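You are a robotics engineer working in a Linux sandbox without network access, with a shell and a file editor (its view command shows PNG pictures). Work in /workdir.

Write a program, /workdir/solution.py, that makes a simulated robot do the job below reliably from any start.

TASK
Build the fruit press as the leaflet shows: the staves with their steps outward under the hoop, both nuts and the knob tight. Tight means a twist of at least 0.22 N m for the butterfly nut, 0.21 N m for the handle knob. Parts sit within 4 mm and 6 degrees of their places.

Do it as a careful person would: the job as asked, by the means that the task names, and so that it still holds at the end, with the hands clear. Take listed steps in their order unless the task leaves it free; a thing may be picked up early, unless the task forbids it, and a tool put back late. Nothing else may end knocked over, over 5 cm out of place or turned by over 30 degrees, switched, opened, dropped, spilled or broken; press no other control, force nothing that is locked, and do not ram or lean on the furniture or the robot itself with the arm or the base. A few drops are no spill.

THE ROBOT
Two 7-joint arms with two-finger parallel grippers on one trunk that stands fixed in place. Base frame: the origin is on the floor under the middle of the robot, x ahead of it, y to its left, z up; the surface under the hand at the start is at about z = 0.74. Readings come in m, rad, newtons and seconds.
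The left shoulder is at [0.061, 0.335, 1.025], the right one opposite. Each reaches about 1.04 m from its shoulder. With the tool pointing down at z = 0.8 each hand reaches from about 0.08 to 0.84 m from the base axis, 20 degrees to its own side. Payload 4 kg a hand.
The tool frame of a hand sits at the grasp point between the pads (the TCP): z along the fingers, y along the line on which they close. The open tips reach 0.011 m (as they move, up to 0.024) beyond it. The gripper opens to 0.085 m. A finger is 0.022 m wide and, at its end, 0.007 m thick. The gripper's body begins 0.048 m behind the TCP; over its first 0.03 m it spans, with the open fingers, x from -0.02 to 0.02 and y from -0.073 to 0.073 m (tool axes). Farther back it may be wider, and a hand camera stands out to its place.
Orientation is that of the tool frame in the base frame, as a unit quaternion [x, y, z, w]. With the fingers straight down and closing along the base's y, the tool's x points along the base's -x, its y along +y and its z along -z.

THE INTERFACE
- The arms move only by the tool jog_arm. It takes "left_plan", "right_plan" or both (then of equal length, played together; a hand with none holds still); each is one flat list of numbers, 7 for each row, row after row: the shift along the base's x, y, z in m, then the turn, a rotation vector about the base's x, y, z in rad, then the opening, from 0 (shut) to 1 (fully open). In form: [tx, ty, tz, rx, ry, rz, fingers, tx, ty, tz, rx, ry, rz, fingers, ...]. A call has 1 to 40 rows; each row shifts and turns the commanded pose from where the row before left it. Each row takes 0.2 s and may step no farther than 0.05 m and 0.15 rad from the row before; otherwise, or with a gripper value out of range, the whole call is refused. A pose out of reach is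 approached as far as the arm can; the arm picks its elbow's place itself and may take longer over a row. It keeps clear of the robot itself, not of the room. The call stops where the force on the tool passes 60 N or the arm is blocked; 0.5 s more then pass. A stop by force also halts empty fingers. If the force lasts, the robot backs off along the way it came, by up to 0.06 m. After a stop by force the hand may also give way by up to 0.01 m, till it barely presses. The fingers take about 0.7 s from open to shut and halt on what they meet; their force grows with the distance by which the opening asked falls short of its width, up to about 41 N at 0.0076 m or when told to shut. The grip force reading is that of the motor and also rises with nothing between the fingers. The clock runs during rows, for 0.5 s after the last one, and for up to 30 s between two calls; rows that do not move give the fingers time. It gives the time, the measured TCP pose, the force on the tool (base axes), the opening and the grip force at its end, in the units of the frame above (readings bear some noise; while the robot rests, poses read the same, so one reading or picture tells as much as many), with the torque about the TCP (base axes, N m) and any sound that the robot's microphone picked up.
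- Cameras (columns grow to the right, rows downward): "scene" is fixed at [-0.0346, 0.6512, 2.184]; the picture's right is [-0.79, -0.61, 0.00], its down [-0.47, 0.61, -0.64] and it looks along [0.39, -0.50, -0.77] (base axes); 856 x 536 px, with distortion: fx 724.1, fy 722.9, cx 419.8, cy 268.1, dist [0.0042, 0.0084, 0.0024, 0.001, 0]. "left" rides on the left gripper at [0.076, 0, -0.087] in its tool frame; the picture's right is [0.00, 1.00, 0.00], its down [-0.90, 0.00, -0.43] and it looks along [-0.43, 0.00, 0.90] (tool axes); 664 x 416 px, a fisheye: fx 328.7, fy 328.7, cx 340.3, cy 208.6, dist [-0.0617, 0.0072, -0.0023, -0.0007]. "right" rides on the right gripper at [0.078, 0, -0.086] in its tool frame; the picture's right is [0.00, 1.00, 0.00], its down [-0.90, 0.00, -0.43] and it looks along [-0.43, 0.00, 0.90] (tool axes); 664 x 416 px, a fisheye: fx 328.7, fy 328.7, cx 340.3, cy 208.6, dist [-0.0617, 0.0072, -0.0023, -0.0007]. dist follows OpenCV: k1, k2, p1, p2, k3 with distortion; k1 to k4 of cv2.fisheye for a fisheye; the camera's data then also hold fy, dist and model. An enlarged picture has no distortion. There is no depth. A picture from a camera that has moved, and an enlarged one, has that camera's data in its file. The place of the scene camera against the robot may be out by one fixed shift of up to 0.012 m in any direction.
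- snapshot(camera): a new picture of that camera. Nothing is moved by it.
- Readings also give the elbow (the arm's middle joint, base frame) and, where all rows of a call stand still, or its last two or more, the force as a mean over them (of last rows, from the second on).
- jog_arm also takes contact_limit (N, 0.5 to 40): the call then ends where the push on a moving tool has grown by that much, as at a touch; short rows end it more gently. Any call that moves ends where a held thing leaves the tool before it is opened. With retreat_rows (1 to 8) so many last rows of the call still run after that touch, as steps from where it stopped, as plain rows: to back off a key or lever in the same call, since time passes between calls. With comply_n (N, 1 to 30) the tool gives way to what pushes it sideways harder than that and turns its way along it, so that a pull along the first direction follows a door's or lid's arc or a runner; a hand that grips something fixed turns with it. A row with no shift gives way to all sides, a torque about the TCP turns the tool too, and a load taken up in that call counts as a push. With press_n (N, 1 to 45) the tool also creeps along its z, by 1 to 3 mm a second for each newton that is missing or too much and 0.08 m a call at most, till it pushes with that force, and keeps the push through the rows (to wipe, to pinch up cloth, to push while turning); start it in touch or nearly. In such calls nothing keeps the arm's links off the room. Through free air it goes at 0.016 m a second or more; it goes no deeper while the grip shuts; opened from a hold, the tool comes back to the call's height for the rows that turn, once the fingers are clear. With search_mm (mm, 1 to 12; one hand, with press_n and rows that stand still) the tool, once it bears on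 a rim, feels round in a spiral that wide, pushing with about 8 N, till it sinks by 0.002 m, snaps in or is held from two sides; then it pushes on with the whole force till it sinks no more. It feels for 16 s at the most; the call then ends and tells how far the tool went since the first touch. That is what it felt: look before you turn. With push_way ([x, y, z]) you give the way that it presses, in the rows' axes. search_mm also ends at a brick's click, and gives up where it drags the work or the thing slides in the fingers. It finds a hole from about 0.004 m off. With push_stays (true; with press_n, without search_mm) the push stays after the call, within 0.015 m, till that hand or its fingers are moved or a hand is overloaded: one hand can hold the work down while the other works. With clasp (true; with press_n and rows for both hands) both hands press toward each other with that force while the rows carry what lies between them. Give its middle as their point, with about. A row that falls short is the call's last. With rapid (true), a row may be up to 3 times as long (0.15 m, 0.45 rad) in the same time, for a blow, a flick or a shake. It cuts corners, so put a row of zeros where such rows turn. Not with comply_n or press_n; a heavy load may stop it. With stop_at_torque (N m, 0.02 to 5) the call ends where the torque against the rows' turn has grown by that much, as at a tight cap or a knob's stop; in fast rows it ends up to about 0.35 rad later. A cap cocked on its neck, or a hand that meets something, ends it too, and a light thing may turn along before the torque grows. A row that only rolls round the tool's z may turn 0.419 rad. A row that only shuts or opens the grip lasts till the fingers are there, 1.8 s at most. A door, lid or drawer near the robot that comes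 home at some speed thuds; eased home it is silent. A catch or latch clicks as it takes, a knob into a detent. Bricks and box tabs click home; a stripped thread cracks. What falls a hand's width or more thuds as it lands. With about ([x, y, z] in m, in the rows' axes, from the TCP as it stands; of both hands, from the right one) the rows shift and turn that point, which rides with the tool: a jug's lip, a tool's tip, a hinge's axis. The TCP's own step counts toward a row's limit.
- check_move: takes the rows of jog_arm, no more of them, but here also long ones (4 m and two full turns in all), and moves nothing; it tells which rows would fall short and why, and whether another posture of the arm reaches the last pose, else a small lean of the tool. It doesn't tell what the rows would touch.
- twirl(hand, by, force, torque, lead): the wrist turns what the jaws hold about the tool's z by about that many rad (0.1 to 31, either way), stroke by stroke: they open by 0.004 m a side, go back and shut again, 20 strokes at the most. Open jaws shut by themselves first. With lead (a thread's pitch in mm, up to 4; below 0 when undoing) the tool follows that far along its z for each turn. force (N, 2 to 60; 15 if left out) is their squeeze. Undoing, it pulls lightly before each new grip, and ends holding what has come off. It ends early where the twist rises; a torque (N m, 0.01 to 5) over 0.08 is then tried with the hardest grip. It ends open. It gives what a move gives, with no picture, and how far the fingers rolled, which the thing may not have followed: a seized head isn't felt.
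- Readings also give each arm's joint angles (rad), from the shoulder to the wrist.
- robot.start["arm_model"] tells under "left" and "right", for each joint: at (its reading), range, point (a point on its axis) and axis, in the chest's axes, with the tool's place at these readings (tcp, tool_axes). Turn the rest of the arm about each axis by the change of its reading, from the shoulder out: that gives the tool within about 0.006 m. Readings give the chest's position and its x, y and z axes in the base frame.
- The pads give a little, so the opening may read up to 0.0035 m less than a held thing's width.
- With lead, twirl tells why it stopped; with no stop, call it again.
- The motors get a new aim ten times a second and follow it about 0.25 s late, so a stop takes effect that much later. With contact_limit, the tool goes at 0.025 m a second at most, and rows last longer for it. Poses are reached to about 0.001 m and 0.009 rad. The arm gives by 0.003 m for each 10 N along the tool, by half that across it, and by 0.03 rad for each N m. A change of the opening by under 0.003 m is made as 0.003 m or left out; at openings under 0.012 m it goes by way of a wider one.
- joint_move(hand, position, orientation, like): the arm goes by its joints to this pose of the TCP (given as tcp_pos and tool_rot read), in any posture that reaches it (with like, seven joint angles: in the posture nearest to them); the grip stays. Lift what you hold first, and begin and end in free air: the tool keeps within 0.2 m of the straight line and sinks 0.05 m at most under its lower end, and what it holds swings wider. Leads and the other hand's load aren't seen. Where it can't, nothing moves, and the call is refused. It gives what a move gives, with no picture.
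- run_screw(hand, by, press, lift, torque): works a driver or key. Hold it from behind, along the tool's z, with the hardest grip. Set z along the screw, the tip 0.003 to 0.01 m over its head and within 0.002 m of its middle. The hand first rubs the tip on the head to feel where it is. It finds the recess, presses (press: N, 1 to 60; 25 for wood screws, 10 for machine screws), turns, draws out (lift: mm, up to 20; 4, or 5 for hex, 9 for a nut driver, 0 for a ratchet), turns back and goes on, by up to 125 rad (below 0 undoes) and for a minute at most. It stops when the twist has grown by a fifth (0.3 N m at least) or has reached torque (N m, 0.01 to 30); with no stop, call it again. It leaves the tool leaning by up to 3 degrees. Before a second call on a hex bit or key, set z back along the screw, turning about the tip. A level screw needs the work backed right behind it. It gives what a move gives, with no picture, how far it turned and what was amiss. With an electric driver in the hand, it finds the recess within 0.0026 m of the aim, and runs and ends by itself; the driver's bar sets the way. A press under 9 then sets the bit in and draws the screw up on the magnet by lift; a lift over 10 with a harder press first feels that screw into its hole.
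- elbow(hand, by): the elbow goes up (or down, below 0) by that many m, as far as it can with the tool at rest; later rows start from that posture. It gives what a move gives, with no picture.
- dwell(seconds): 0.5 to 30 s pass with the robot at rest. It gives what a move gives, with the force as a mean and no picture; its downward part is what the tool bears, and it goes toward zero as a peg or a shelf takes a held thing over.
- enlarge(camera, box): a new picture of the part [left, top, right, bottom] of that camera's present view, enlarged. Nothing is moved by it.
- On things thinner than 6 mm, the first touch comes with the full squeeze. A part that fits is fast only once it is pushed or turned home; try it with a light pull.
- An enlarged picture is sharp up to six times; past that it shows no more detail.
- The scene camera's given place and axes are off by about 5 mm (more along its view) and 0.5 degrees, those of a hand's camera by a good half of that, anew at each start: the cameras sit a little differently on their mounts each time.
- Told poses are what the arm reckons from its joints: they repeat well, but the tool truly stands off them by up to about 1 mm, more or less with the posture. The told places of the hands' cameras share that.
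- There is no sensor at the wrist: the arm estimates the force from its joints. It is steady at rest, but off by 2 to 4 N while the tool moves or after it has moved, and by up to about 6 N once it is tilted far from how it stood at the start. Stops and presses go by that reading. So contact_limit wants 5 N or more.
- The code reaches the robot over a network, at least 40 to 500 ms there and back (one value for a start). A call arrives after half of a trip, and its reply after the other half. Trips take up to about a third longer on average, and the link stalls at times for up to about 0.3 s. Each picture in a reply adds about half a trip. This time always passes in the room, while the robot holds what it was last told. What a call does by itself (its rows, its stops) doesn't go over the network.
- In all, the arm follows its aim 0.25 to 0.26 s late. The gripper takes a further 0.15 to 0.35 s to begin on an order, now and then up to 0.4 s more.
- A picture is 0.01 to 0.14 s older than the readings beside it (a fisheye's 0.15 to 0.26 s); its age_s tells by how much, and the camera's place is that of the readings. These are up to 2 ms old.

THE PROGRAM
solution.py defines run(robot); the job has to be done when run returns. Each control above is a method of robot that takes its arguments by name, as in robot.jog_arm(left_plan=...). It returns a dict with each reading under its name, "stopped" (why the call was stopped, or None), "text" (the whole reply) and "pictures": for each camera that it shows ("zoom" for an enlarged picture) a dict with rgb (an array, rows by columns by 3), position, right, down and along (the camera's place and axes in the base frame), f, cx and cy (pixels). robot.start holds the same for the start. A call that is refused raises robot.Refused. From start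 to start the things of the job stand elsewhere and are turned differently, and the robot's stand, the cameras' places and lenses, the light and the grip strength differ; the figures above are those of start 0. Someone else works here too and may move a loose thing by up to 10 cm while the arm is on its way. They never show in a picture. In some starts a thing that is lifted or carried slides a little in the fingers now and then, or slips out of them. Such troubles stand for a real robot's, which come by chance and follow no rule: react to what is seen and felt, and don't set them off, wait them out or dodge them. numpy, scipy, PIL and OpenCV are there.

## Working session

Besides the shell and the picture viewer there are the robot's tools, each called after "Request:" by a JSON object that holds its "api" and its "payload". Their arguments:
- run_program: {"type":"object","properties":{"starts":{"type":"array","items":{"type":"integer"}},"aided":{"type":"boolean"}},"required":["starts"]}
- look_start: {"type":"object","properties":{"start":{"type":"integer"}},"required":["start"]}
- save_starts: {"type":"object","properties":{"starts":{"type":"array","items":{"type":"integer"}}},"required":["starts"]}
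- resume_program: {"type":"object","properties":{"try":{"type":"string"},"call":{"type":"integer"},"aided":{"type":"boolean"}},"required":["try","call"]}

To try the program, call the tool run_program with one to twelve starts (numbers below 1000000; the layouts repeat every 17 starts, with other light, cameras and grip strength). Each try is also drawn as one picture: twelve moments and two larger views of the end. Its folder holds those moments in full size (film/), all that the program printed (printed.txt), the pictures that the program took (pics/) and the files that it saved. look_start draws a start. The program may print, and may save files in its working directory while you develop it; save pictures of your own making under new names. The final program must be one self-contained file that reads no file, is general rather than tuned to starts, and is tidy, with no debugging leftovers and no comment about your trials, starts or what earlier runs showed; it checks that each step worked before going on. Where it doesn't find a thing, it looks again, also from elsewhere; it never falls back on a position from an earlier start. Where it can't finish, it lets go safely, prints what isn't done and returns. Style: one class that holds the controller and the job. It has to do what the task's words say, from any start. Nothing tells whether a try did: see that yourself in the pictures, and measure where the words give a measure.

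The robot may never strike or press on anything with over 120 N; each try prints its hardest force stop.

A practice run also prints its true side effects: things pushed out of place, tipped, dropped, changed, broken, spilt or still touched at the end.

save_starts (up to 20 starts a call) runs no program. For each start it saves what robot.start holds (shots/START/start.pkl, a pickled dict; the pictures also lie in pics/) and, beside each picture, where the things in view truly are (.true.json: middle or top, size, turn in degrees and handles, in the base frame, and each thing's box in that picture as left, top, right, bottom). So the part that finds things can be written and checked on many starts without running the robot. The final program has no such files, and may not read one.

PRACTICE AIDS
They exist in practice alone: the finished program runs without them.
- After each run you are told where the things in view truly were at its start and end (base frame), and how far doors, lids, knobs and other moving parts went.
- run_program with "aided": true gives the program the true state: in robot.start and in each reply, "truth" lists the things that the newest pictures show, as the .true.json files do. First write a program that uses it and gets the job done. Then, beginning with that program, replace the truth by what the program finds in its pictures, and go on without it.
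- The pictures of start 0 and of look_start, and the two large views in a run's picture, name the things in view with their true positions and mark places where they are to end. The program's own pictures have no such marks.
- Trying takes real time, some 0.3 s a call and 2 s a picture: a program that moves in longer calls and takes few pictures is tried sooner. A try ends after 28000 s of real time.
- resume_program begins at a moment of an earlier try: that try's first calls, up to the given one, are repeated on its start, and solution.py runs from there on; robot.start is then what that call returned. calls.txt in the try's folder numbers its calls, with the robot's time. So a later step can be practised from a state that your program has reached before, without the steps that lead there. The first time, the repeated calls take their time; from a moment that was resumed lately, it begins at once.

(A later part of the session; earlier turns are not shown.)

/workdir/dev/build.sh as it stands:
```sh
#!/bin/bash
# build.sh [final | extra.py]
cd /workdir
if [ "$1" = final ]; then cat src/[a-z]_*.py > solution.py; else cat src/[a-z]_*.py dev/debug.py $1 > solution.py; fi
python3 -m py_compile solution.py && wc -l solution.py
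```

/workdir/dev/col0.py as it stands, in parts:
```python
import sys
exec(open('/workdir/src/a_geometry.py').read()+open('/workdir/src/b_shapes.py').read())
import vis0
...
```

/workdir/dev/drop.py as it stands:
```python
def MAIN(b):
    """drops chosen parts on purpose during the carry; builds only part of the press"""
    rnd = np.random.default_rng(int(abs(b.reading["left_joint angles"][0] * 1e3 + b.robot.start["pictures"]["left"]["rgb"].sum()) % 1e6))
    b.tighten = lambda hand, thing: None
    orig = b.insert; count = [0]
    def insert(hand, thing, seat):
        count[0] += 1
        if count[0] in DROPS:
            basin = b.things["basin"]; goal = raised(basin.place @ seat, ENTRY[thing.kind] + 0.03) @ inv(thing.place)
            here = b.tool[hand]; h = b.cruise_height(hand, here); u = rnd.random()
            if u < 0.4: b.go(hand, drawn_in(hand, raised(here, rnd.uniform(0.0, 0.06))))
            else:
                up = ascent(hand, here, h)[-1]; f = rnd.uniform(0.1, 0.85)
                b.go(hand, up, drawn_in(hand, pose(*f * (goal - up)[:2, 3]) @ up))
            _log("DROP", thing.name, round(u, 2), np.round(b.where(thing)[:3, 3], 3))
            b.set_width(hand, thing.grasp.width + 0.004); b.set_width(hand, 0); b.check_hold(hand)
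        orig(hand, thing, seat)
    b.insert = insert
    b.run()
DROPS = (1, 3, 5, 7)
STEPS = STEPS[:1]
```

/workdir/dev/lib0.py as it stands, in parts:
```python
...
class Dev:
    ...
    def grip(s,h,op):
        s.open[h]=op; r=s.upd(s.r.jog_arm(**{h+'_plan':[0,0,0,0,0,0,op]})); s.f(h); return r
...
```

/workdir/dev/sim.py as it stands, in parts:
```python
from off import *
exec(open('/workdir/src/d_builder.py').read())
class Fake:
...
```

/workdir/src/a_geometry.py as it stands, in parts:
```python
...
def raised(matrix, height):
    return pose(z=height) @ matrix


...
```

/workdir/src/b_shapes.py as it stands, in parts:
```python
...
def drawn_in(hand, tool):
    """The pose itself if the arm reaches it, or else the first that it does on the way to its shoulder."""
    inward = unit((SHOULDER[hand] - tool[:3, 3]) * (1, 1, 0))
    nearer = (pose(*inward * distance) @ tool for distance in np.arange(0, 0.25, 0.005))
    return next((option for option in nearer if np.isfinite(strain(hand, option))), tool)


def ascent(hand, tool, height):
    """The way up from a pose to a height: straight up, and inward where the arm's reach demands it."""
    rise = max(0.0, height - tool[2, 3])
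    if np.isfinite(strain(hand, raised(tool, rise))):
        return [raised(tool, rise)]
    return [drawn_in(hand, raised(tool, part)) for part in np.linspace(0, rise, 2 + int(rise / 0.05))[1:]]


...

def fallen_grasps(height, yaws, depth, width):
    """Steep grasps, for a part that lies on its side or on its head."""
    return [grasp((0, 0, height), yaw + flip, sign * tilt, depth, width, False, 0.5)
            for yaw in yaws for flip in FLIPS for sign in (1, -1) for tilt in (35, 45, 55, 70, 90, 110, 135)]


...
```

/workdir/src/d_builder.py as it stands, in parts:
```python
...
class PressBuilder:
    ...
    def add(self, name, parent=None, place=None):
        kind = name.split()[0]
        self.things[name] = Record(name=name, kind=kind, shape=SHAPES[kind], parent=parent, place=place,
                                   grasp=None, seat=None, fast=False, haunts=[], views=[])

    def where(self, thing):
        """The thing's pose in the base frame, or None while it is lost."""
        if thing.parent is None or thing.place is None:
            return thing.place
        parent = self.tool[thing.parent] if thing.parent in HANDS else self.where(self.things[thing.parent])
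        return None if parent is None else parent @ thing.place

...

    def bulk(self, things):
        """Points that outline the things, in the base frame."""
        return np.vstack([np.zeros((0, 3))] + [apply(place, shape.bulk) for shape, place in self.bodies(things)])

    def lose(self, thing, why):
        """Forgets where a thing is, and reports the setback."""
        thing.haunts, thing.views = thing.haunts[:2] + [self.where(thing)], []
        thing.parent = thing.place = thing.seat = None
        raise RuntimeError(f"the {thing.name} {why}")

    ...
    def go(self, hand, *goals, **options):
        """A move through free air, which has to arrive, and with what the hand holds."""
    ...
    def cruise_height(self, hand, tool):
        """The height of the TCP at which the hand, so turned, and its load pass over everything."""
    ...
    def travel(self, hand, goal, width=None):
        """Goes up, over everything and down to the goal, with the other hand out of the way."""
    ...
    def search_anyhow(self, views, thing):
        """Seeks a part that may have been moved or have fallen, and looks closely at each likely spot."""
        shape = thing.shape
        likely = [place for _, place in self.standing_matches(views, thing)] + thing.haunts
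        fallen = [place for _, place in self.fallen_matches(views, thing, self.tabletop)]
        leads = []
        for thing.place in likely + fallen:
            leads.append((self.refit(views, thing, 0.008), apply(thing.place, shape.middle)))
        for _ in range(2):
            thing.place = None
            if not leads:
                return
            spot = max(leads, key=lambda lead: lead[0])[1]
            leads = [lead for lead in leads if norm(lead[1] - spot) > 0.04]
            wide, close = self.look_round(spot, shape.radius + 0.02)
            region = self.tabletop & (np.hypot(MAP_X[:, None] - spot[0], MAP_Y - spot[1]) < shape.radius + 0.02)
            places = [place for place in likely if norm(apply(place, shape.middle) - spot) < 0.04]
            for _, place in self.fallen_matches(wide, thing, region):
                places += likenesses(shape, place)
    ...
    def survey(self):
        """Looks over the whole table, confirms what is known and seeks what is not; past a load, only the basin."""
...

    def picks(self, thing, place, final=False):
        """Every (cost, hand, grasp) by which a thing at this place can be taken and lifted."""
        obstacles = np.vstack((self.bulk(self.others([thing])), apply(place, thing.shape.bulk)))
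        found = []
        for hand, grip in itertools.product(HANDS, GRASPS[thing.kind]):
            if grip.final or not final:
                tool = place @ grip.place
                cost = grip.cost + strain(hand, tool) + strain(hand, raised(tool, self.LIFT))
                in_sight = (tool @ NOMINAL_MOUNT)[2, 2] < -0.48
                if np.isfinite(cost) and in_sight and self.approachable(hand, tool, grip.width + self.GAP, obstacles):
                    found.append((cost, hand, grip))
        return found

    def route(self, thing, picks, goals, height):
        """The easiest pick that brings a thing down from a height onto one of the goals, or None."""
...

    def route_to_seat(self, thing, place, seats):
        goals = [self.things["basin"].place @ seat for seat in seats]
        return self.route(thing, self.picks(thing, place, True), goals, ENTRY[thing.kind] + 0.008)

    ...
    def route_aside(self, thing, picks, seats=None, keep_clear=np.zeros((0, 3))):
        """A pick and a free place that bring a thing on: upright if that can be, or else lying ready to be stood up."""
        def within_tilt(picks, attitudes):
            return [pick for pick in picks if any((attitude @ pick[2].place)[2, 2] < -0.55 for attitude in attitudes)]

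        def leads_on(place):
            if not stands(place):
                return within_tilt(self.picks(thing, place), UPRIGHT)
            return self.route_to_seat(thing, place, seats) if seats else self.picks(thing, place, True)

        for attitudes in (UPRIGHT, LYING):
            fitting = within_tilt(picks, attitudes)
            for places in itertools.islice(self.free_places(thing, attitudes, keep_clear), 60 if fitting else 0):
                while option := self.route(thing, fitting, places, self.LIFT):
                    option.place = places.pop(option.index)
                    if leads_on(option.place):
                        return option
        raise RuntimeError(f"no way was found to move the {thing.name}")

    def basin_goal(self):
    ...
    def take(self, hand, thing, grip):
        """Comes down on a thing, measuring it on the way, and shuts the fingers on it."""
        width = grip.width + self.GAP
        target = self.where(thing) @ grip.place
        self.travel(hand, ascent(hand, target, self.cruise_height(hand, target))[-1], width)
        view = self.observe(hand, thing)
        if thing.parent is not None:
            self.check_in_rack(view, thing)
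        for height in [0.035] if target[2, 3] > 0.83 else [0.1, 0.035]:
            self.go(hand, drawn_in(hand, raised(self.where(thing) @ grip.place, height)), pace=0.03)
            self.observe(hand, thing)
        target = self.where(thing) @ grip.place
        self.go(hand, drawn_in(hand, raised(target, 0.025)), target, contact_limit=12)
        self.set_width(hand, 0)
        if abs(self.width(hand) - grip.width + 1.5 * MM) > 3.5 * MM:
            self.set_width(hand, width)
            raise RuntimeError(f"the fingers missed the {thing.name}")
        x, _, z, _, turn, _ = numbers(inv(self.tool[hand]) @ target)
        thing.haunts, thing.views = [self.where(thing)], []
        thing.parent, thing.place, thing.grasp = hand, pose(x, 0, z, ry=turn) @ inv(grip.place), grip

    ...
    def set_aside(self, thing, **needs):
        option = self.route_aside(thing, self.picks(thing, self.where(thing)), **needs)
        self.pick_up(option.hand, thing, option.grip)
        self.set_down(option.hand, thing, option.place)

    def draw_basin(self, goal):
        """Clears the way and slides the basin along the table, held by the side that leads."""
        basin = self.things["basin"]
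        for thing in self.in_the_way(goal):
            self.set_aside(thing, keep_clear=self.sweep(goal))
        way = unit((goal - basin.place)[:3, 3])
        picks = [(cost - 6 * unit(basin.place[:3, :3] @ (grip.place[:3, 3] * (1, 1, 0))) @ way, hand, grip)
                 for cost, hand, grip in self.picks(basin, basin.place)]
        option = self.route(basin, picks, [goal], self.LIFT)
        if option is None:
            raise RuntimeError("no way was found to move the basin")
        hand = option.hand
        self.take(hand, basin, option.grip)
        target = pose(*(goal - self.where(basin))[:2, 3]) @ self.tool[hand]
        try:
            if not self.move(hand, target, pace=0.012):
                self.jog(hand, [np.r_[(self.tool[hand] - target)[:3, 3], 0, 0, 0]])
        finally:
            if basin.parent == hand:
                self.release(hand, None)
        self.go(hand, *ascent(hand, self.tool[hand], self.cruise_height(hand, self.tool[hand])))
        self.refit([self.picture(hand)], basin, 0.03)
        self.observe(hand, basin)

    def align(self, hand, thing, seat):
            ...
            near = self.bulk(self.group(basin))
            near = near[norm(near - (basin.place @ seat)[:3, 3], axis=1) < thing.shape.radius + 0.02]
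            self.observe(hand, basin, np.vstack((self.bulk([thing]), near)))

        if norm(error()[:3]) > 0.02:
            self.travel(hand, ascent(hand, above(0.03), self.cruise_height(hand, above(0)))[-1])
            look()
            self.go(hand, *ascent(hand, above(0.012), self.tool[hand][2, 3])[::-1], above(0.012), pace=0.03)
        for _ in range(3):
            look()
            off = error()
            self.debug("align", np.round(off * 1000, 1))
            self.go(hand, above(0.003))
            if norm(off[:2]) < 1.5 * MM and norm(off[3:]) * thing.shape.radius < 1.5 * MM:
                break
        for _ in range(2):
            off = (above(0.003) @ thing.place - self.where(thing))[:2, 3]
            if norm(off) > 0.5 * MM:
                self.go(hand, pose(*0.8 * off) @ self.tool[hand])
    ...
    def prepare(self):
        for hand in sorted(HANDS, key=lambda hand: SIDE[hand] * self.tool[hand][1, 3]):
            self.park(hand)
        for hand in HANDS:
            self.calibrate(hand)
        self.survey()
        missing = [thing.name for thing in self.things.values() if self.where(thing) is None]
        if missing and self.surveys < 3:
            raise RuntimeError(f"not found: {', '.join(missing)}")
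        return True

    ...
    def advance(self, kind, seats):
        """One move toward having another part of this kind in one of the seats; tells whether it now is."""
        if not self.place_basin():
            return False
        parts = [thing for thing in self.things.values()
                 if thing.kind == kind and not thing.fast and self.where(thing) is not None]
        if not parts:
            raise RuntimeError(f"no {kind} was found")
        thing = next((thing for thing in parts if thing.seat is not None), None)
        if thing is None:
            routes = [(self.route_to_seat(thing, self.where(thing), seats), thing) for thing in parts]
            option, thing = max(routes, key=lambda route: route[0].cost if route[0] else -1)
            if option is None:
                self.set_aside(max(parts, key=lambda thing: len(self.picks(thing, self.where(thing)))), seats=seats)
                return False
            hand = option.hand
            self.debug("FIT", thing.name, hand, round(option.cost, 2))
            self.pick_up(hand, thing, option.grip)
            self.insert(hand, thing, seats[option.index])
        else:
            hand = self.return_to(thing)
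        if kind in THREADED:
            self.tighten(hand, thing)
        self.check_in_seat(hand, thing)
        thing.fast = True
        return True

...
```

View /tmp/a.png

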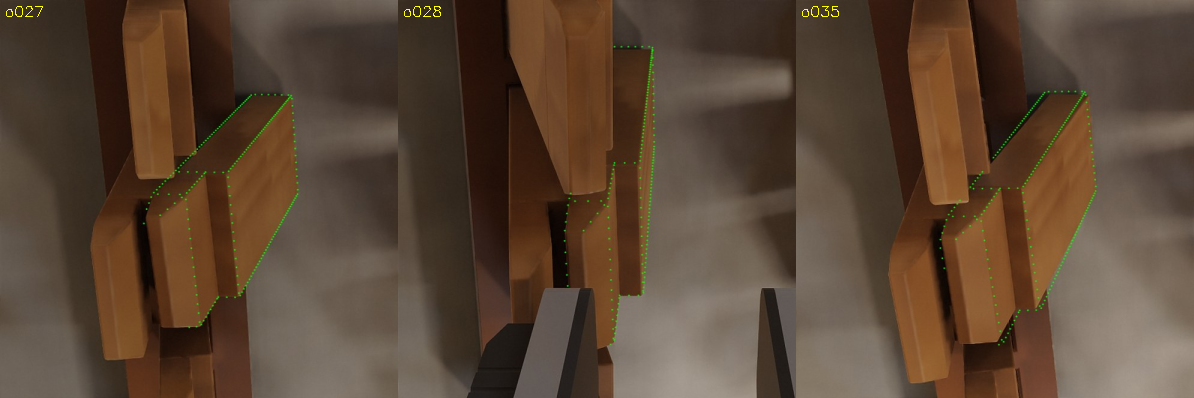

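```bash
cd /workdir && python3 - <<'EOF'
p='/workdir/src/d_builder.py'; s=open(p).read()
def rep(a,b):
    global s
    assert s.count(a)==1,(s.count(a),a); s=s.replace(a,b)
rep("fast=False, haunts=[], views=[])","fast=False, haunts=[], views=[], misses=[])")
rep('''        thing.haunts, thing.views = thing.haunts[:2] + [self.where(thing)], []
''','''        thing.haunts, thing.views, thing.misses = thing.haunts[:2] + [self.where(thing)], [], []
''')
rep('''    def picks(self, thing, place, final=False):
        """Every (cost, hand, grasp) by which a thing at this place can be taken and lifted."""
''','''    def picks(self, thing, place=None, final=False):
        """Every (cost, hand, grasp) that can lift a thing: at a place, or where it is, but for those that failed there."""
        place, misses = (self.where(thing), thing.misses) if place is None else (place, [])
''')
rep('''            if grip.final or not final:
''','''            if (grip.final or not final) and sum(alike(grip, miss) for miss in misses) < 2:
''')
rep('''    def route_to_seat(self, thing, place, seats):''','''    def route_to_seat(self, thing, seats, place=None):''')
rep("self.route_to_seat(thing, place, seats) if seats","self.route_to_seat(thing, seats, place) if seats")
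rep('''        raise RuntimeError(f"no way was found to move the {thing.name}")
''','''        thing.misses = []
        raise RuntimeError(f"no way was found to move the {thing.name}")
''')
rep('''        target = self.where(thing) @ grip.place
        self.travel(hand, ascent(hand, target, self.cruise_height(hand, target))[-1], width)
''','''        target = self.where(thing) @ grip.place
        thing.misses.append(grip)
        self.travel(hand, ascent(hand, target, self.cruise_height(hand, target))[-1], width)
''')
rep('''        thing.haunts, thing.views = [self.where(thing)], []
''','''        thing.haunts, thing.views, thing.misses = [self.where(thing)], [], []
''')
rep("self.route_aside(thing, self.picks(thing, self.where(thing)), **needs)","self.route_aside(thing, self.picks(thing), **needs)")
rep("in self.picks(basin, basin.place)]","in self.picks(basin)]")
rep('''            routes = [(self.route_to_seat(thing, self.where(thing), seats), thing) for thing in parts]
            option, thing = max(routes, key=lambda route: route[0].cost if route[0] else -1)
            if option is None:
                self.set_aside(max(parts, key=lambda thing: len(self.picks(thing, self.where(thing)))), seats=seats)
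''','''            routes = [(self.route_to_seat(thing, seats), thing) for thing in parts]
            option, thing = max(routes, key=lambda route: route[0].cost - 10 * len(route[1].misses) if route[0] else -np.inf)
            if option is None:
                self.set_aside(max(parts, key=lambda thing: len(self.picks(thing))), seats=seats)
''')
rep('''        for _ in range(2):
            thing.place = None
            if not leads:''','''        for _ in range(3):
            thing.place = None
            if not leads:''')
rep('''        self.survey()
        self.unsettled = False
''','''        self.survey()
        if self.missing():
            self.survey()
        self.unsettled = False
''')
rep('''        missing = [thing.name for thing in self.things.values() if self.where(thing) is None]
        if missing and self.surveys < 3:
            raise RuntimeError(f"not found: {', '.join(missing)}")
''','''        if self.missing() and self.surveys < 3:
            raise RuntimeError(f"not found: {', '.join(self.missing())}")
''')
rep('''    def bulk(self, things):
''','''    def missing(self):
        return [thing.name for thing in self.things.values() if self.where(thing) is None]

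    def bulk(self, things):
''')
open(p,'w').write(s)
p='/workdir/src/b_shapes.py'; s=open(p).read()
rep('''def fallen_grasps(''','''def alike(one, other):
    """Whether two grasps put the fingers in much the same places."""
    return norm((one.place - other.place)[:3, 3]) < 0.015 and abs(one.place[:3, 1] @ other.place[:3, 1]) > 0.9


def fallen_grasps(''')
open(p,'w').write(s)
p='/workdir/dev/drop.py'; s=open(p).read()
rep('''        count[0] += 1
        if count[0] in DROPS:''','''        count[thing.kind] = count.get(thing.kind, 0) + 1
        if count[thing.kind] in DROPS[thing.kind]:''')
rep("count = [0]","count = {}")
rep("            if u < 0.4: b.go(hand, drawn_in(hand, raised(here, rnd.uniform(0.0, 0.06))))","            if u < 0.4 or thing.kind == 'beam': b.go(hand, drawn_in(hand, raised(here, rnd.uniform(0.0, 0.1))))")
rep('''DROPS = (1, 3, 5, 7)
STEPS = STEPS[:1]''','''DROPS = {"stave": (2, 9), "hoop": (1,), "beam": (1,), "nut": (1,), "handle": (1,), "knob": (1,)}''')
open(p,'w').write(s)
EOF
grep -A8 "SETBACK the stave 3 left" runs/024_start0/log.txt | head -0; grep -E "ANYHOW (stave|beam)" runs/024_start0/log.txt runs/024_start9/log.txt | cut -c1-170; dev/build.sh dev/drop.py && cd dev && python3 sim.py 0 8 | cut -c1-200
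```

```text
runs/024_start0/log.txt:    ANYHOW stave 3 [0.59  0.117 0.762] [0.85 0.46 0.42 0.42 0.39] [ 0.641  0.123  0.768 -1.235 -1.375  1.236]
runs/024_start9/log.txt:    ANYHOW stave 6 [0.531 0.193 0.795] [0.78 0.4  0.35 0.33 0.33] [ 0.531  0.193  0.745 -0.    -0.002  1.591]
runs/024_start9/log.txt:    ANYHOW beam [ 0.779 -0.316  0.796] [0.92 0.92 0.9  0.9  0.9 ] [ 0.779 -0.315  0.739 -0.001 -0.     0.792]
1631 solution.py
The press is built.
0 edge 0.39  [hoop r ->[0.48 0.1 ]] <drag [-0.18  0.08] L0.609 R0.510> sR25 sR25 sR18 sR12 sL sL sL sL sL [stave 10 l ->[0.63 0.31]] sL hR bR nR nR hR kR 2.6
The press is built.
8 edge 0.34  <drag [-0.05  0.04] L0.610 R0.482> sL sL sL sL sL sL sL sL sR sR hR bR nR [nut 1 r ->[ 0.52 -0.41]] nR hR kR 3.7
```

Request:
{"api": "run_program", "payload": {"starts": [5,16,14,7,2,12]}}

```text
start 5: the program ran to its end; ended at 1941 s after 1051 calls; force stops 0; side effects: none; picture: runs/031_start5/film.png
truly, at the start (base frame, m): press basin middle [0.514, 0.08, 0.829], turned 177.0 degrees; stave middle [0.576, 0.418, 0.796], turned 93.0 degrees; stave middle [0.577, 0.382, 0.796], turned 93.0 degrees; stave middle [0.579, 0.346, 0.796], turned 93.0 degrees; stave middle [0.581, 0.31, 0.796], turned 93.0 degrees; stave middle [0.582, 0.274, 0.796], turned 93.0 degrees; stave middle [0.693, 0.357, 0.796], turned 83.0 degrees; stave middle [0.689, 0.321, 0.796], turned 83.0 degrees; stave middle [0.685, 0.285, 0.796], turned 83.0 degrees; stave middle [0.68, 0.25, 0.796], turned 83.0 degrees; stave middle [0.676, 0.214, 0.796], turned 83.0 degrees; hoop middle [0.424, 0.345, 0.748], turned -43.0 degrees; press beam middle [0.695, -0.204, 0.796], turned -80.0 degrees; press handle middle [0.515, -0.225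, 0.746], turned 93.0 degrees; butterfly nut middle [0.41, -0.323, 0.75], turned 52.0 degrees; butterfly nut middle [0.458, -0.134, 0.75], turned 122.0 degrees
truly, at the end (base frame, m): press basin middle [0.514, 0.08, 0.829], turned 177.0 degrees; stave middle [0.461, 0.085, 0.8], turned 69.0 degrees; stave middle [0.543, 0.018, 0.8], turned -147.0 degrees; stave middle [0.567, 0.078, 0.8], turned -75.0 degrees; stave middle [0.548, 0.108, 0.8], turned -39.0 degrees; stave middle [0.565, 0.044, 0.8], turned -111.0 degrees; stave middle [0.479, 0.023, 0.8], turned 141.0 degrees; stave middle [0.51, 0.009, 0.8], turned 177.0 degrees; stave middle [0.459, 0.05, 0.8], turned 105.0 degrees; stave middle [0.483, 0.111, 0.8], turned 33.0 degrees; stave middle [0.516, 0.12, 0.8], turned -3.0 degrees; hoop middle [0.513, 0.065, 0.837], turned -3.0 degrees; press beam middle [0.513, 0.065, 0.896], turned 177.0 degrees; press handle middle [0.515, -0.225, 0.746], turned 93.0 degrees; butterfly nut middle [0.472, -0.004, 0.776], turned 53.0 degrees; butterfly nut middle [0.415, 0.07, 0.92], turned 132.0 degrees
Setback: the stave 10 left the fingers.
Setback: the stave 8 left the fingers.
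Setback: the hoop left the fingers.
Setback: the beam left the fingers.
Setback: the nut 2 left the fingers.
Setback: no nut was found.
Setback: no nut was found.
Setback: no nut was found.
Setback: no nut was found.
Setback: no nut was found.
Setback: no nut was found.
Setback: no nut was found.
Setback: no nut was found.
Not done: the butterfly nuts, the handle, the knob.

start 16: the program ran to its end; ended at 1292 s after 589 calls; force stops 0; side effects: none; picture: runs/031_start16/film.png
truly, at the start (base frame, m): press basin middle [0.455, -0.052, 0.829], turned 83.0 degrees; stave middle [0.584, 0.294, 0.796], turned 89.0 degrees; stave middle [0.584, 0.258, 0.796], turned 89.0 degrees; stave middle [0.583, 0.222, 0.796], turned 89.0 degrees; stave middle [0.583, 0.186, 0.796], turned 89.0 degrees; stave middle [0.582, 0.15, 0.796], turned 89.0 degrees; stave middle [0.669, 0.253, 0.796], turned 87.0 degrees; stave middle [0.667, 0.217, 0.796], turned 87.0 degrees; stave middle [0.665, 0.181, 0.796], turned 87.0 degrees; stave middle [0.663, 0.145, 0.796], turned 87.0 degrees; stave middle [0.661, 0.109, 0.796], turned 87.0 degrees; hoop middle [0.437, 0.2, 0.748], turned 114.0 degrees; press beam middle [0.729, -0.364, 0.796], turned -160.0 degrees; press handle middle [0.518, -0.326, 0.746], turned -94.0 degrees; butterfly nut middle [0.702, -0.045, 0.75], turned 137.0 degrees; butterfly nut middle [0.46, -0.246, 0.75], turned 104.0 degrees
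truly, at the end (base frame, m): press basin middle [0.455, -0.052, 0.829], turned 83.0 degrees; stave middle [0.391, -0.077, 0.8], turned 119.0 degrees; stave middle [0.385, -0.043, 0.8], turned 83.0 degrees; stave middle [0.48, -0.088, 0.8], turned -133.0 degrees; stave middle [0.463, 0.0, 0.8], turned -25.0 degrees; stave middle [0.43, 0.005, 0.8], turned 11.0 degrees; stave middle [0.416, -0.1, 0.8], turned 155.0 degrees; stave middle [0.45, -0.104, 0.8], turned -169.0 degrees; stave middle [0.495, -0.057, 0.8], turned -97.0 degrees; stave middle [0.489, -0.024, 0.8], turned -61.0 degrees; stave middle [0.399, -0.012, 0.8], turned 47.0 degrees; hoop middle [0.439, -0.05, 0.837], turned 83.0 degrees; press beam middle [0.441, -0.05, 0.896], turned 83.0 degrees; press handle middle [0.44, -0.05, 0.935], turned -97.0 degrees; butterfly nut middle [0.427, -0.147, 0.92], turned 113.0 degrees; butterfly nut middle [0.452, 0.047, 0.92], turned 128.0 degrees
Setback: the stave 5 left the fingers.
Setback: the stave 4 left the fingers.
Setback: the hoop left the fingers.
Setback: the beam left the fingers.
Setback: the nut 1 left the fingers.
Setback: the handle left the fingers.
Setback: the knob left the fingers.
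The press is built.

start 14: the program ran to its end; ended at 1318 s after 657 calls; force stops 0; side effects: none; picture: runs/031_start14/film.png
truly, at the start (base frame, m): press basin middle [0.446, -0.074, 0.829], turned 128.0 degrees; stave middle [0.516, 0.259, 0.796], turned 68.0 degrees; stave middle [0.502, 0.225, 0.796], turned 68.0 degrees; stave middle [0.488, 0.192, 0.796], turned 68.0 degrees; stave middle [0.475, 0.159, 0.796], turned 68.0 degrees; stave middle [0.461, 0.125, 0.796], turned 68.0 degrees; stave middle [0.595, 0.284, 0.796], turned 90.0 degrees; stave middle [0.595, 0.248, 0.796], turned 90.0 degrees; stave middle [0.595, 0.212, 0.796], turned 90.0 degrees; stave middle [0.595, 0.176, 0.796], turned 90.0 degrees; stave middle [0.594, 0.14, 0.796], turned 90.0 degrees; hoop middle [0.714, 0.006, 0.748], turned -169.0 degrees; press beam middle [0.717, -0.305, 0.796], turned 98.0 degrees; press handle middle [0.541, -0.369, 0.746], turned -65.0 degrees; butterfly nut middle [0.394, -0.311, 0.75], turned 158.0 degrees; butterfly nut middle [0.635, -0.149, 0.75], turned -12.0 degrees
truly, at the end (base frame, m): press basin middle [0.446, -0.074, 0.829], turned 128.0 degrees; stave middle [0.39, -0.118, 0.8], turned 128.0 degrees; stave middle [0.48, -0.115, 0.8], turned -124.0 degrees; stave middle [0.416, -0.031, 0.8], turned 19.0 degrees; stave middle [0.489, -0.082, 0.8], turned -88.0 degrees; stave middle [0.45, -0.031, 0.8], turned -16.0 degrees; stave middle [0.379, -0.085, 0.8], turned 92.0 degrees; stave middle [0.419, -0.137, 0.8], turned 164.0 degrees; stave middle [0.453, -0.136, 0.8], turned -160.0 degrees; stave middle [0.388, -0.053, 0.8], turned 56.0 degrees; stave middle [0.478, -0.05, 0.8], turned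 -52.0 degrees; hoop middle [0.434, -0.085, 0.837], turned -52.0 degrees; press beam middle [0.434, -0.083, 0.896], turned 128.0 degrees; press handle middle [0.435, -0.083, 0.935], turned -53.0 degrees; butterfly nut middle [0.494, -0.161, 0.92], turned -67.0 degrees; butterfly nut middle [0.374, -0.006, 0.92], turned 143.0 degrees
Setback: the stave 9 left the fingers.
Setback: the stave 6 left the fingers.
Setback: the hoop left the fingers.
Setback: the beam left the fingers.
Setback: the nut 1 left the fingers.
Setback: the nut 2 is not where it was.
Setback: the handle left the fingers.
Setback: the knob left the fingers.
The press is built.

start 7: the program ran to its end; ended at 1221 s after 618 calls; force stops 0; side effects: none; picture: runs/031_start7/film.png
truly, at the start (base frame, m): press basin middle [0.577, -0.015, 0.829], turned -93.0 degrees; stave middle [0.62, 0.311, 0.796], turned 95.0 degrees; stave middle [0.622, 0.275, 0.796], turned 95.0 degrees; stave middle [0.625, 0.24, 0.796], turned 95.0 degrees; stave middle [0.628, 0.204, 0.796], turned 95.0 degrees; stave middle [0.631, 0.168, 0.796], turned 95.0 degrees; stave middle [0.72, 0.292, 0.796], turned 81.0 degrees; stave middle [0.714, 0.257, 0.796], turned 81.0 degrees; stave middle [0.708, 0.221, 0.796], turned 81.0 degrees; stave middle [0.703, 0.186, 0.796], turned 81.0 degrees; stave middle [0.697, 0.15, 0.796], turned 81.0 degrees; hoop middle [0.507, 0.219, 0.748], turned 171.0 degrees; press beam middle [0.751, -0.341, 0.796], turned -77.0 degrees; press handle middle [0.573, -0.223, 0.746], turned -110.0 degrees; butterfly nut middle [0.437, -0.164, 0.75], turned -68.0 degrees; butterfly nut middle [0.564, -0.324, 0.75], turned 166.0 degrees
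truly, at the end (base frame, m): press basin middle [0.543, -0.021, 0.829], turned -93.0 degrees; stave middle [0.516, 0.013, 0.8], turned 51.0 degrees; stave middle [0.614, -0.025, 0.8], turned -93.0 degrees; stave middle [0.573, -0.076, 0.8], turned -165.0 degrees; stave middle [0.606, 0.008, 0.8], turned -57.0 degrees; stave middle [0.579, 0.03, 0.8], turned -21.0 degrees; stave middle [0.512, -0.053, 0.8], turned 123.0 degrees; stave middle [0.602, -0.057, 0.8], turned -129.0 degrees; stave middle [0.539, -0.074, 0.8], turned 159.0 degrees; stave middle [0.545, 0.031, 0.8], turned 15.0 degrees; stave middle [0.503, -0.019, 0.8], turned 87.0 degrees; hoop middle [0.559, -0.023, 0.837], turned -93.0 degrees; press beam middle [0.559, -0.021, 0.896], turned -93.0 degrees; press handle middle [0.573, -0.223, 0.746], turned -110.0 degrees; butterfly nut middle [0.564, 0.076, 0.92], turned 58.0 degrees; butterfly nut middle [0.556, -0.346, 0.747], turned 148.0 degrees
Setback: the stave 3 left the fingers.
Setback: the stave 7 left the fingers.
Setback: the hoop left the fingers.
Setback: the beam left the fingers.
Setback: the nut 1 left the fingers.
Setback: the nut 2 is not where it was.
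Setback: no way was found to move the nut 1.
Setback: no way was found to move the nut 1.
Setback: no way was found to move the nut 1.
Setback: no way was found to move the nut 1.
Setback: no way was found to move the nut 1.
Setback: no way was found to move the nut 1.
Setback: no way was found to move the nut 1.
Setback: no way was found to move the nut 1.
Not done: the butterfly nuts, the handle, the knob.

start 2: the program ran to its end; ended at 2134 s after 1058 calls; force stops 0; side effects: none; picture: runs/031_start2/film.png
truly, at the start (base frame, m): press basin middle [0.61, -0.085, 0.829], turned 161.0 degrees; stave middle [0.642, 0.247, 0.796], turned 83.0 degrees; stave middle [0.638, 0.211, 0.796], turned 83.0 degrees; stave middle [0.634, 0.175, 0.796], turned 83.0 degrees; stave middle [0.629, 0.14, 0.796], turned 83.0 degrees; stave middle [0.625, 0.104, 0.796], turned 83.0 degrees; stave middle [0.726, 0.242, 0.796], turned 93.0 degrees; stave middle [0.728, 0.206, 0.796], turned 93.0 degrees; stave middle [0.73, 0.17, 0.796], turned 93.0 degrees; stave middle [0.732, 0.134, 0.796], turned 93.0 degrees; stave middle [0.734, 0.098, 0.796], turned 93.0 degrees; hoop middle [0.496, 0.15, 0.748], turned -93.0 degrees; press beam middle [0.717, -0.399, 0.796], turned -101.0 degrees; press handle middle [0.55, -0.433, 0.746], turned 140.0 degrees; butterfly nut middle [0.435, -0.468, 0.75], turned -147.0 degrees; butterfly nut middle [0.43, -0.113, 0.75], turned 34.0 degrees
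truly, at the end (base frame, m): press basin middle [0.555, -0.036, 0.829], turned 167.0 degrees; stave middle [0.572, -0.102, 0.8], turned -157.0 degrees; stave middle [0.638, 0.216, 0.797], turned 83.0 degrees; stave middle [0.632, 0.164, 0.793], turned 83.0 degrees; stave middle [0.564, 0.003, 0.8], turned -13.0 degrees; stave middle [0.593, -0.014, 0.8], turned -49.0 degrees; stave middle [0.599, -0.08, 0.8], turned -121.0 degrees; stave middle [0.496, -0.056, 0.8], turned 95.0 degrees; stave middle [0.539, -0.105, 0.8], turned 167.0 degrees; stave middle [0.679, 0.183, 0.745], turned 7.0 degrees; stave middle [0.509, -0.087, 0.8], turned 131.0 degrees; hoop middle [0.496, 0.15, 0.748], turned -93.0 degrees; press beam middle [0.717, -0.399, 0.796], turned -101.0 degrees; press handle middle [0.55, -0.433, 0.746], turned 140.0 degrees; butterfly nut middle [0.435, -0.468, 0.75], turned -147.0 degrees; butterfly nut middle [0.43, -0.113, 0.75], turned 34.0 degrees
Setback: the stave 7 left the fingers.
Setback: the stave 3 left the fingers.
Setback: the stave 4 is not in its rack.
Setback: no way was found to move the stave 7.
Setback: no way was found to move the stave 7.
Setback: no way was found to move the stave 7.
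Setback: no way was found to move the stave 7.
Setback: no way was found to move the stave 7.
Setback: no way was found to move the stave 7.
Not done: the five staves on the spout's side, the hoop, the beam, the butterfly nuts, the handle, the knob.

start 12: the program ran to its end; ended at 1064 s after 532 calls; force stops 0; side effects: none; picture: runs/031_start12/film.png
truly, at the start (base frame, m): press basin middle [0.629, 0.022, 0.829], turned 3.0 degrees; stave middle [0.584, 0.376, 0.796], turned 84.0 degrees; stave middle [0.58, 0.34, 0.796], turned 84.0 degrees; stave middle [0.577, 0.305, 0.796], turned 84.0 degrees; stave middle [0.573, 0.269, 0.796], turned 84.0 degrees; stave middle [0.569, 0.233, 0.796], turned 84.0 degrees; stave middle [0.649, 0.419, 0.796], turned 92.0 degrees; stave middle [0.651, 0.383, 0.796], turned 92.0 degrees; stave middle [0.652, 0.347, 0.796], turned 92.0 degrees; stave middle [0.653, 0.311, 0.796], turned 92.0 degrees; stave middle [0.654, 0.275, 0.796], turned 92.0 degrees; hoop middle [0.422, 0.339, 0.748], turned 134.0 degrees; press beam middle [0.648, -0.247, 0.796], turned -94.0 degrees; press handle middle [0.513, -0.333, 0.746], turned 104.0 degrees; butterfly nut middle [0.405, 0.119, 0.75], turned 96.0 degrees; butterfly nut middle [0.477, -0.138, 0.75], turned -90.0 degrees
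truly, at the end (base frame, m): press basin middle [0.548, -0.025, 0.829], turned -3.0 degrees; stave middle [0.497, 0.009, 0.8], turned 69.0 degrees; stave middle [0.495, -0.025, 0.8], turned 105.0 degrees; stave middle [0.579, -0.056, 0.8], turned -147.0 degrees; stave middle [0.602, 0.005, 0.8], turned -75.0 degrees; stave middle [0.648, 0.139, 0.791], turned -38.0 degrees; stave middle [0.514, -0.054, 0.8], turned 141.0 degrees; stave middle [0.546, -0.066, 0.8], turned 177.0 degrees; stave middle [0.518, 0.036, 0.8], turned 33.0 degrees; stave middle [0.551, 0.046, 0.8], turned -3.0 degrees; stave middle [0.583, 0.033, 0.8], turned -39.0 degrees; hoop middle [0.422, 0.339, 0.748], turned 134.0 degrees; press beam middle [0.648, -0.247, 0.796], turned -94.0 degrees; press handle middle [0.513, -0.333, 0.746], turned 104.0 degrees; butterfly nut middle [0.405, 0.119, 0.75], turned 96.0 degrees; butterfly nut middle [0.477, -0.138, 0.75], turned -90.0 degrees
Setback: the stave 6 left the fingers.
Setback: the stave 4 left the fingers.
Setback: no way was found to move the stave 6.
Setback: the left hand fell short.
Setback: the left hand fell short.
Setback: the left hand fell short.
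Setback: the left hand fell short.
Setback: the left hand fell short.
Not done: the five staves on the spout's side, the hoop, the beam, the butterfly nuts, the handle, the knob.
```

```bash
cd /workdir
cd runs; for s in 7 2 12; do echo == $s; grep -E "DROP|ANYHOW|SETBACK" 031_start$s/log.txt | sed -e 's/  */ /g' | uniq | cut -c1-150 | tail -9; done; echo; awk '/no way was found to move the stave 6/{p=1} p' 031_start12/log.txt | grep -B4 -m2 "fell short" | cut -c1-140
```

```text
== 7
DROP beam 0.16 [ 0.751 -0.34 0.817]
 SETBACK the beam left the fingers
 ANYHOW beam [ 0.779 -0.323 0.795] [0.85 0.84 0.84 0.82 0.5 ] [ 0.779 -0.322 0.738 -0. -0. 1.718]
DROP nut 1 0.18 [ 0.564 -0.324 0.816]
 SETBACK the nut 1 left the fingers
 ANYHOW nut 1 [ 0.556 -0.347 0.744] [0.66 0.66 0.52 0.5 0.24] [ 0.561 -0.338 0.746 -0.319 -1.977 1.626]
 SETBACK the nut 2 is not where it was
 ANYHOW nut 2 [ 0.422 -0.07 0.75 ] [0.64 0.64 0.62 0.28 0.27] [ 0.422 -0.069 0.738 0. -0. -1.27 ]
 SETBACK no way was found to move the nut 1
== 2
 ANYHOW stave 3 [0.629 0.129 0.985] [0.48 0.43 0.43 0.42 0.42] [ 0.634 0.136 0.779 -1.01 0.687 0.96 ]
 ANYHOW stave 4 [0.636 0.218 0.796] [0.46 0.41 0.37 0.36 0.35] [ 0.638 0.215 0.746 -0.034 0.039 1.436]
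 ANYHOW stave 3 [0.635 0.178 0.798] [0.39 0.37 0.36 0.36 0.35] [ 0.628 0.139 0.768 -0.651 0.842 1.342]
 ANYHOW stave 3 [ 0.36 -0.58 0.801] [] False
 ANYHOW stave 3 [0.366 0.467 0.798] [] False
 ANYHOW stave 4 [0.637 0.214 0.795] [0.48 0.37 0.36 0.36 0.34] [ 0.637 0.211 0.745 -0.018 0.016 1.448]
 ANYHOW stave 4 [ 0.356 -0.578 0.803] [] False
 ANYHOW stave 4 [0.378 0.423 0.793] [] False
 SETBACK no way was found to move the stave 7
== 12
DROP stave 6 0.43 [0.555 0.106 0.932]
 SETBACK the stave 6 left the fingers
 ANYHOW stave 6 [0.541 0.199 0.743] [0.66 0.54 0.5 0.42 0.36] [ 0.568 0.154 0.743 0.541 -1.91 -1.934]
DROP stave 4 0.21 [0.65 0.382 0.773]
 SETBACK the stave 4 left the fingers
 ANYHOW stave 4 [0.649 0.383 0.794] [0.67 0.5 0.44 0.44 0.43] [ 0.648 0.384 0.745 0.006 -0.001 1.643]
 SETBACK no way was found to move the stave 6
 SETBACK the left hand fell short

#344 t669 jog_a l n3 {'contact_limit': 12} [0.657, 0.1292, 0.8445] F [-1.4, 0.3, 1.3] w 0.0248 q7 1.257 el 1.18 
#345 t670 jog_a l n1  [0.657, 0.1291, 0.8445] F [-1.7, 0.3, 1.2] w 0.0063 q7 1.257 el 1.18 
#346 t671 jog_a l n2  [0.6571, 0.1295, 0.8637] F [-2.1, 0.6, -1.8] w 0.0063 q7 1.269 el 1.19 
#347 t677 jog_a l n32  [0.619, 0.0325, 1.0341] F [-1.6, 0.2, -0.5] w 0.0063 q7 3.056 el 1.19 
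    SETBACK the left hand fell short
--
#389 t763 jog_a l n3 {'contact_limit': 12} [0.655, 0.1572, 0.8459] F [-1.3, 1.8, 1.8] w 0.0244 q7 2.782 el 1.15 
#390 t765 jog_a l n1  [0.655, 0.1571, 0.8462] F [-1.3, 1.7, 1.8] w 0.0063 q7 2.782 el 1.15 
#391 t766 jog_a l n2  [0.6549, 0.1576, 0.8638] F [-0.9, -1.0, -0.6] w 0.0063 q7 2.794 el 1.16 
#392 t769 jog_a l n21  [0.6471, 0.1361, 1.0362] F [-0.9, 0.9, -0.5] w 0.0063 q7 3.056 el 1.19 
    SETBACK the left hand fell short
```

```bash
cd /workdir; ls; wc -l src/*.py dev/*.py; cat dev/build.sh
```

```text
__pycache__
dev
pics
runs
shots
solution.py
src
start0
   167 src/a_geometry.py
   257 src/b_shapes.py
   288 src/c_pictures.py
   840 src/d_builder.py
    13 dev/col0.py
    59 dev/debug.py
    20 dev/drop.py
    28 dev/ex1.py
    17 dev/ex2.py
    19 dev/fit1.py
    37 dev/fit2.py
    22 dev/fit3.py
    25 dev/fit4.py
    16 dev/fit5.py
    36 dev/fit6.py
    38 dev/layouts.py
    71 dev/lib0.py
    70 dev/models0.py
    14 dev/mont.py
    27 dev/off.py
    23 dev/ortho0.py
    45 dev/sim.py
     3 dev/skip.py
    24 dev/t1.py
    18 dev/t2.py
    18 dev/t3.py
    35 dev/t4.py
     9 dev/t5.py
     7 dev/tri.py
   133 dev/vis0.py
    14 dev/x.py
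    14 dev/x1.py
  2407 total
#!/bin/bash
# build.sh [final | extra.py]
cd /workdir
if [ "$1" = final ]; then cat src/[a-z]_*.py > solution.py; else cat src/[a-z]_*.py dev/debug.py $1 > solution.py; fi
python3 -m py_compile solution.py && wc -l solution.py
```

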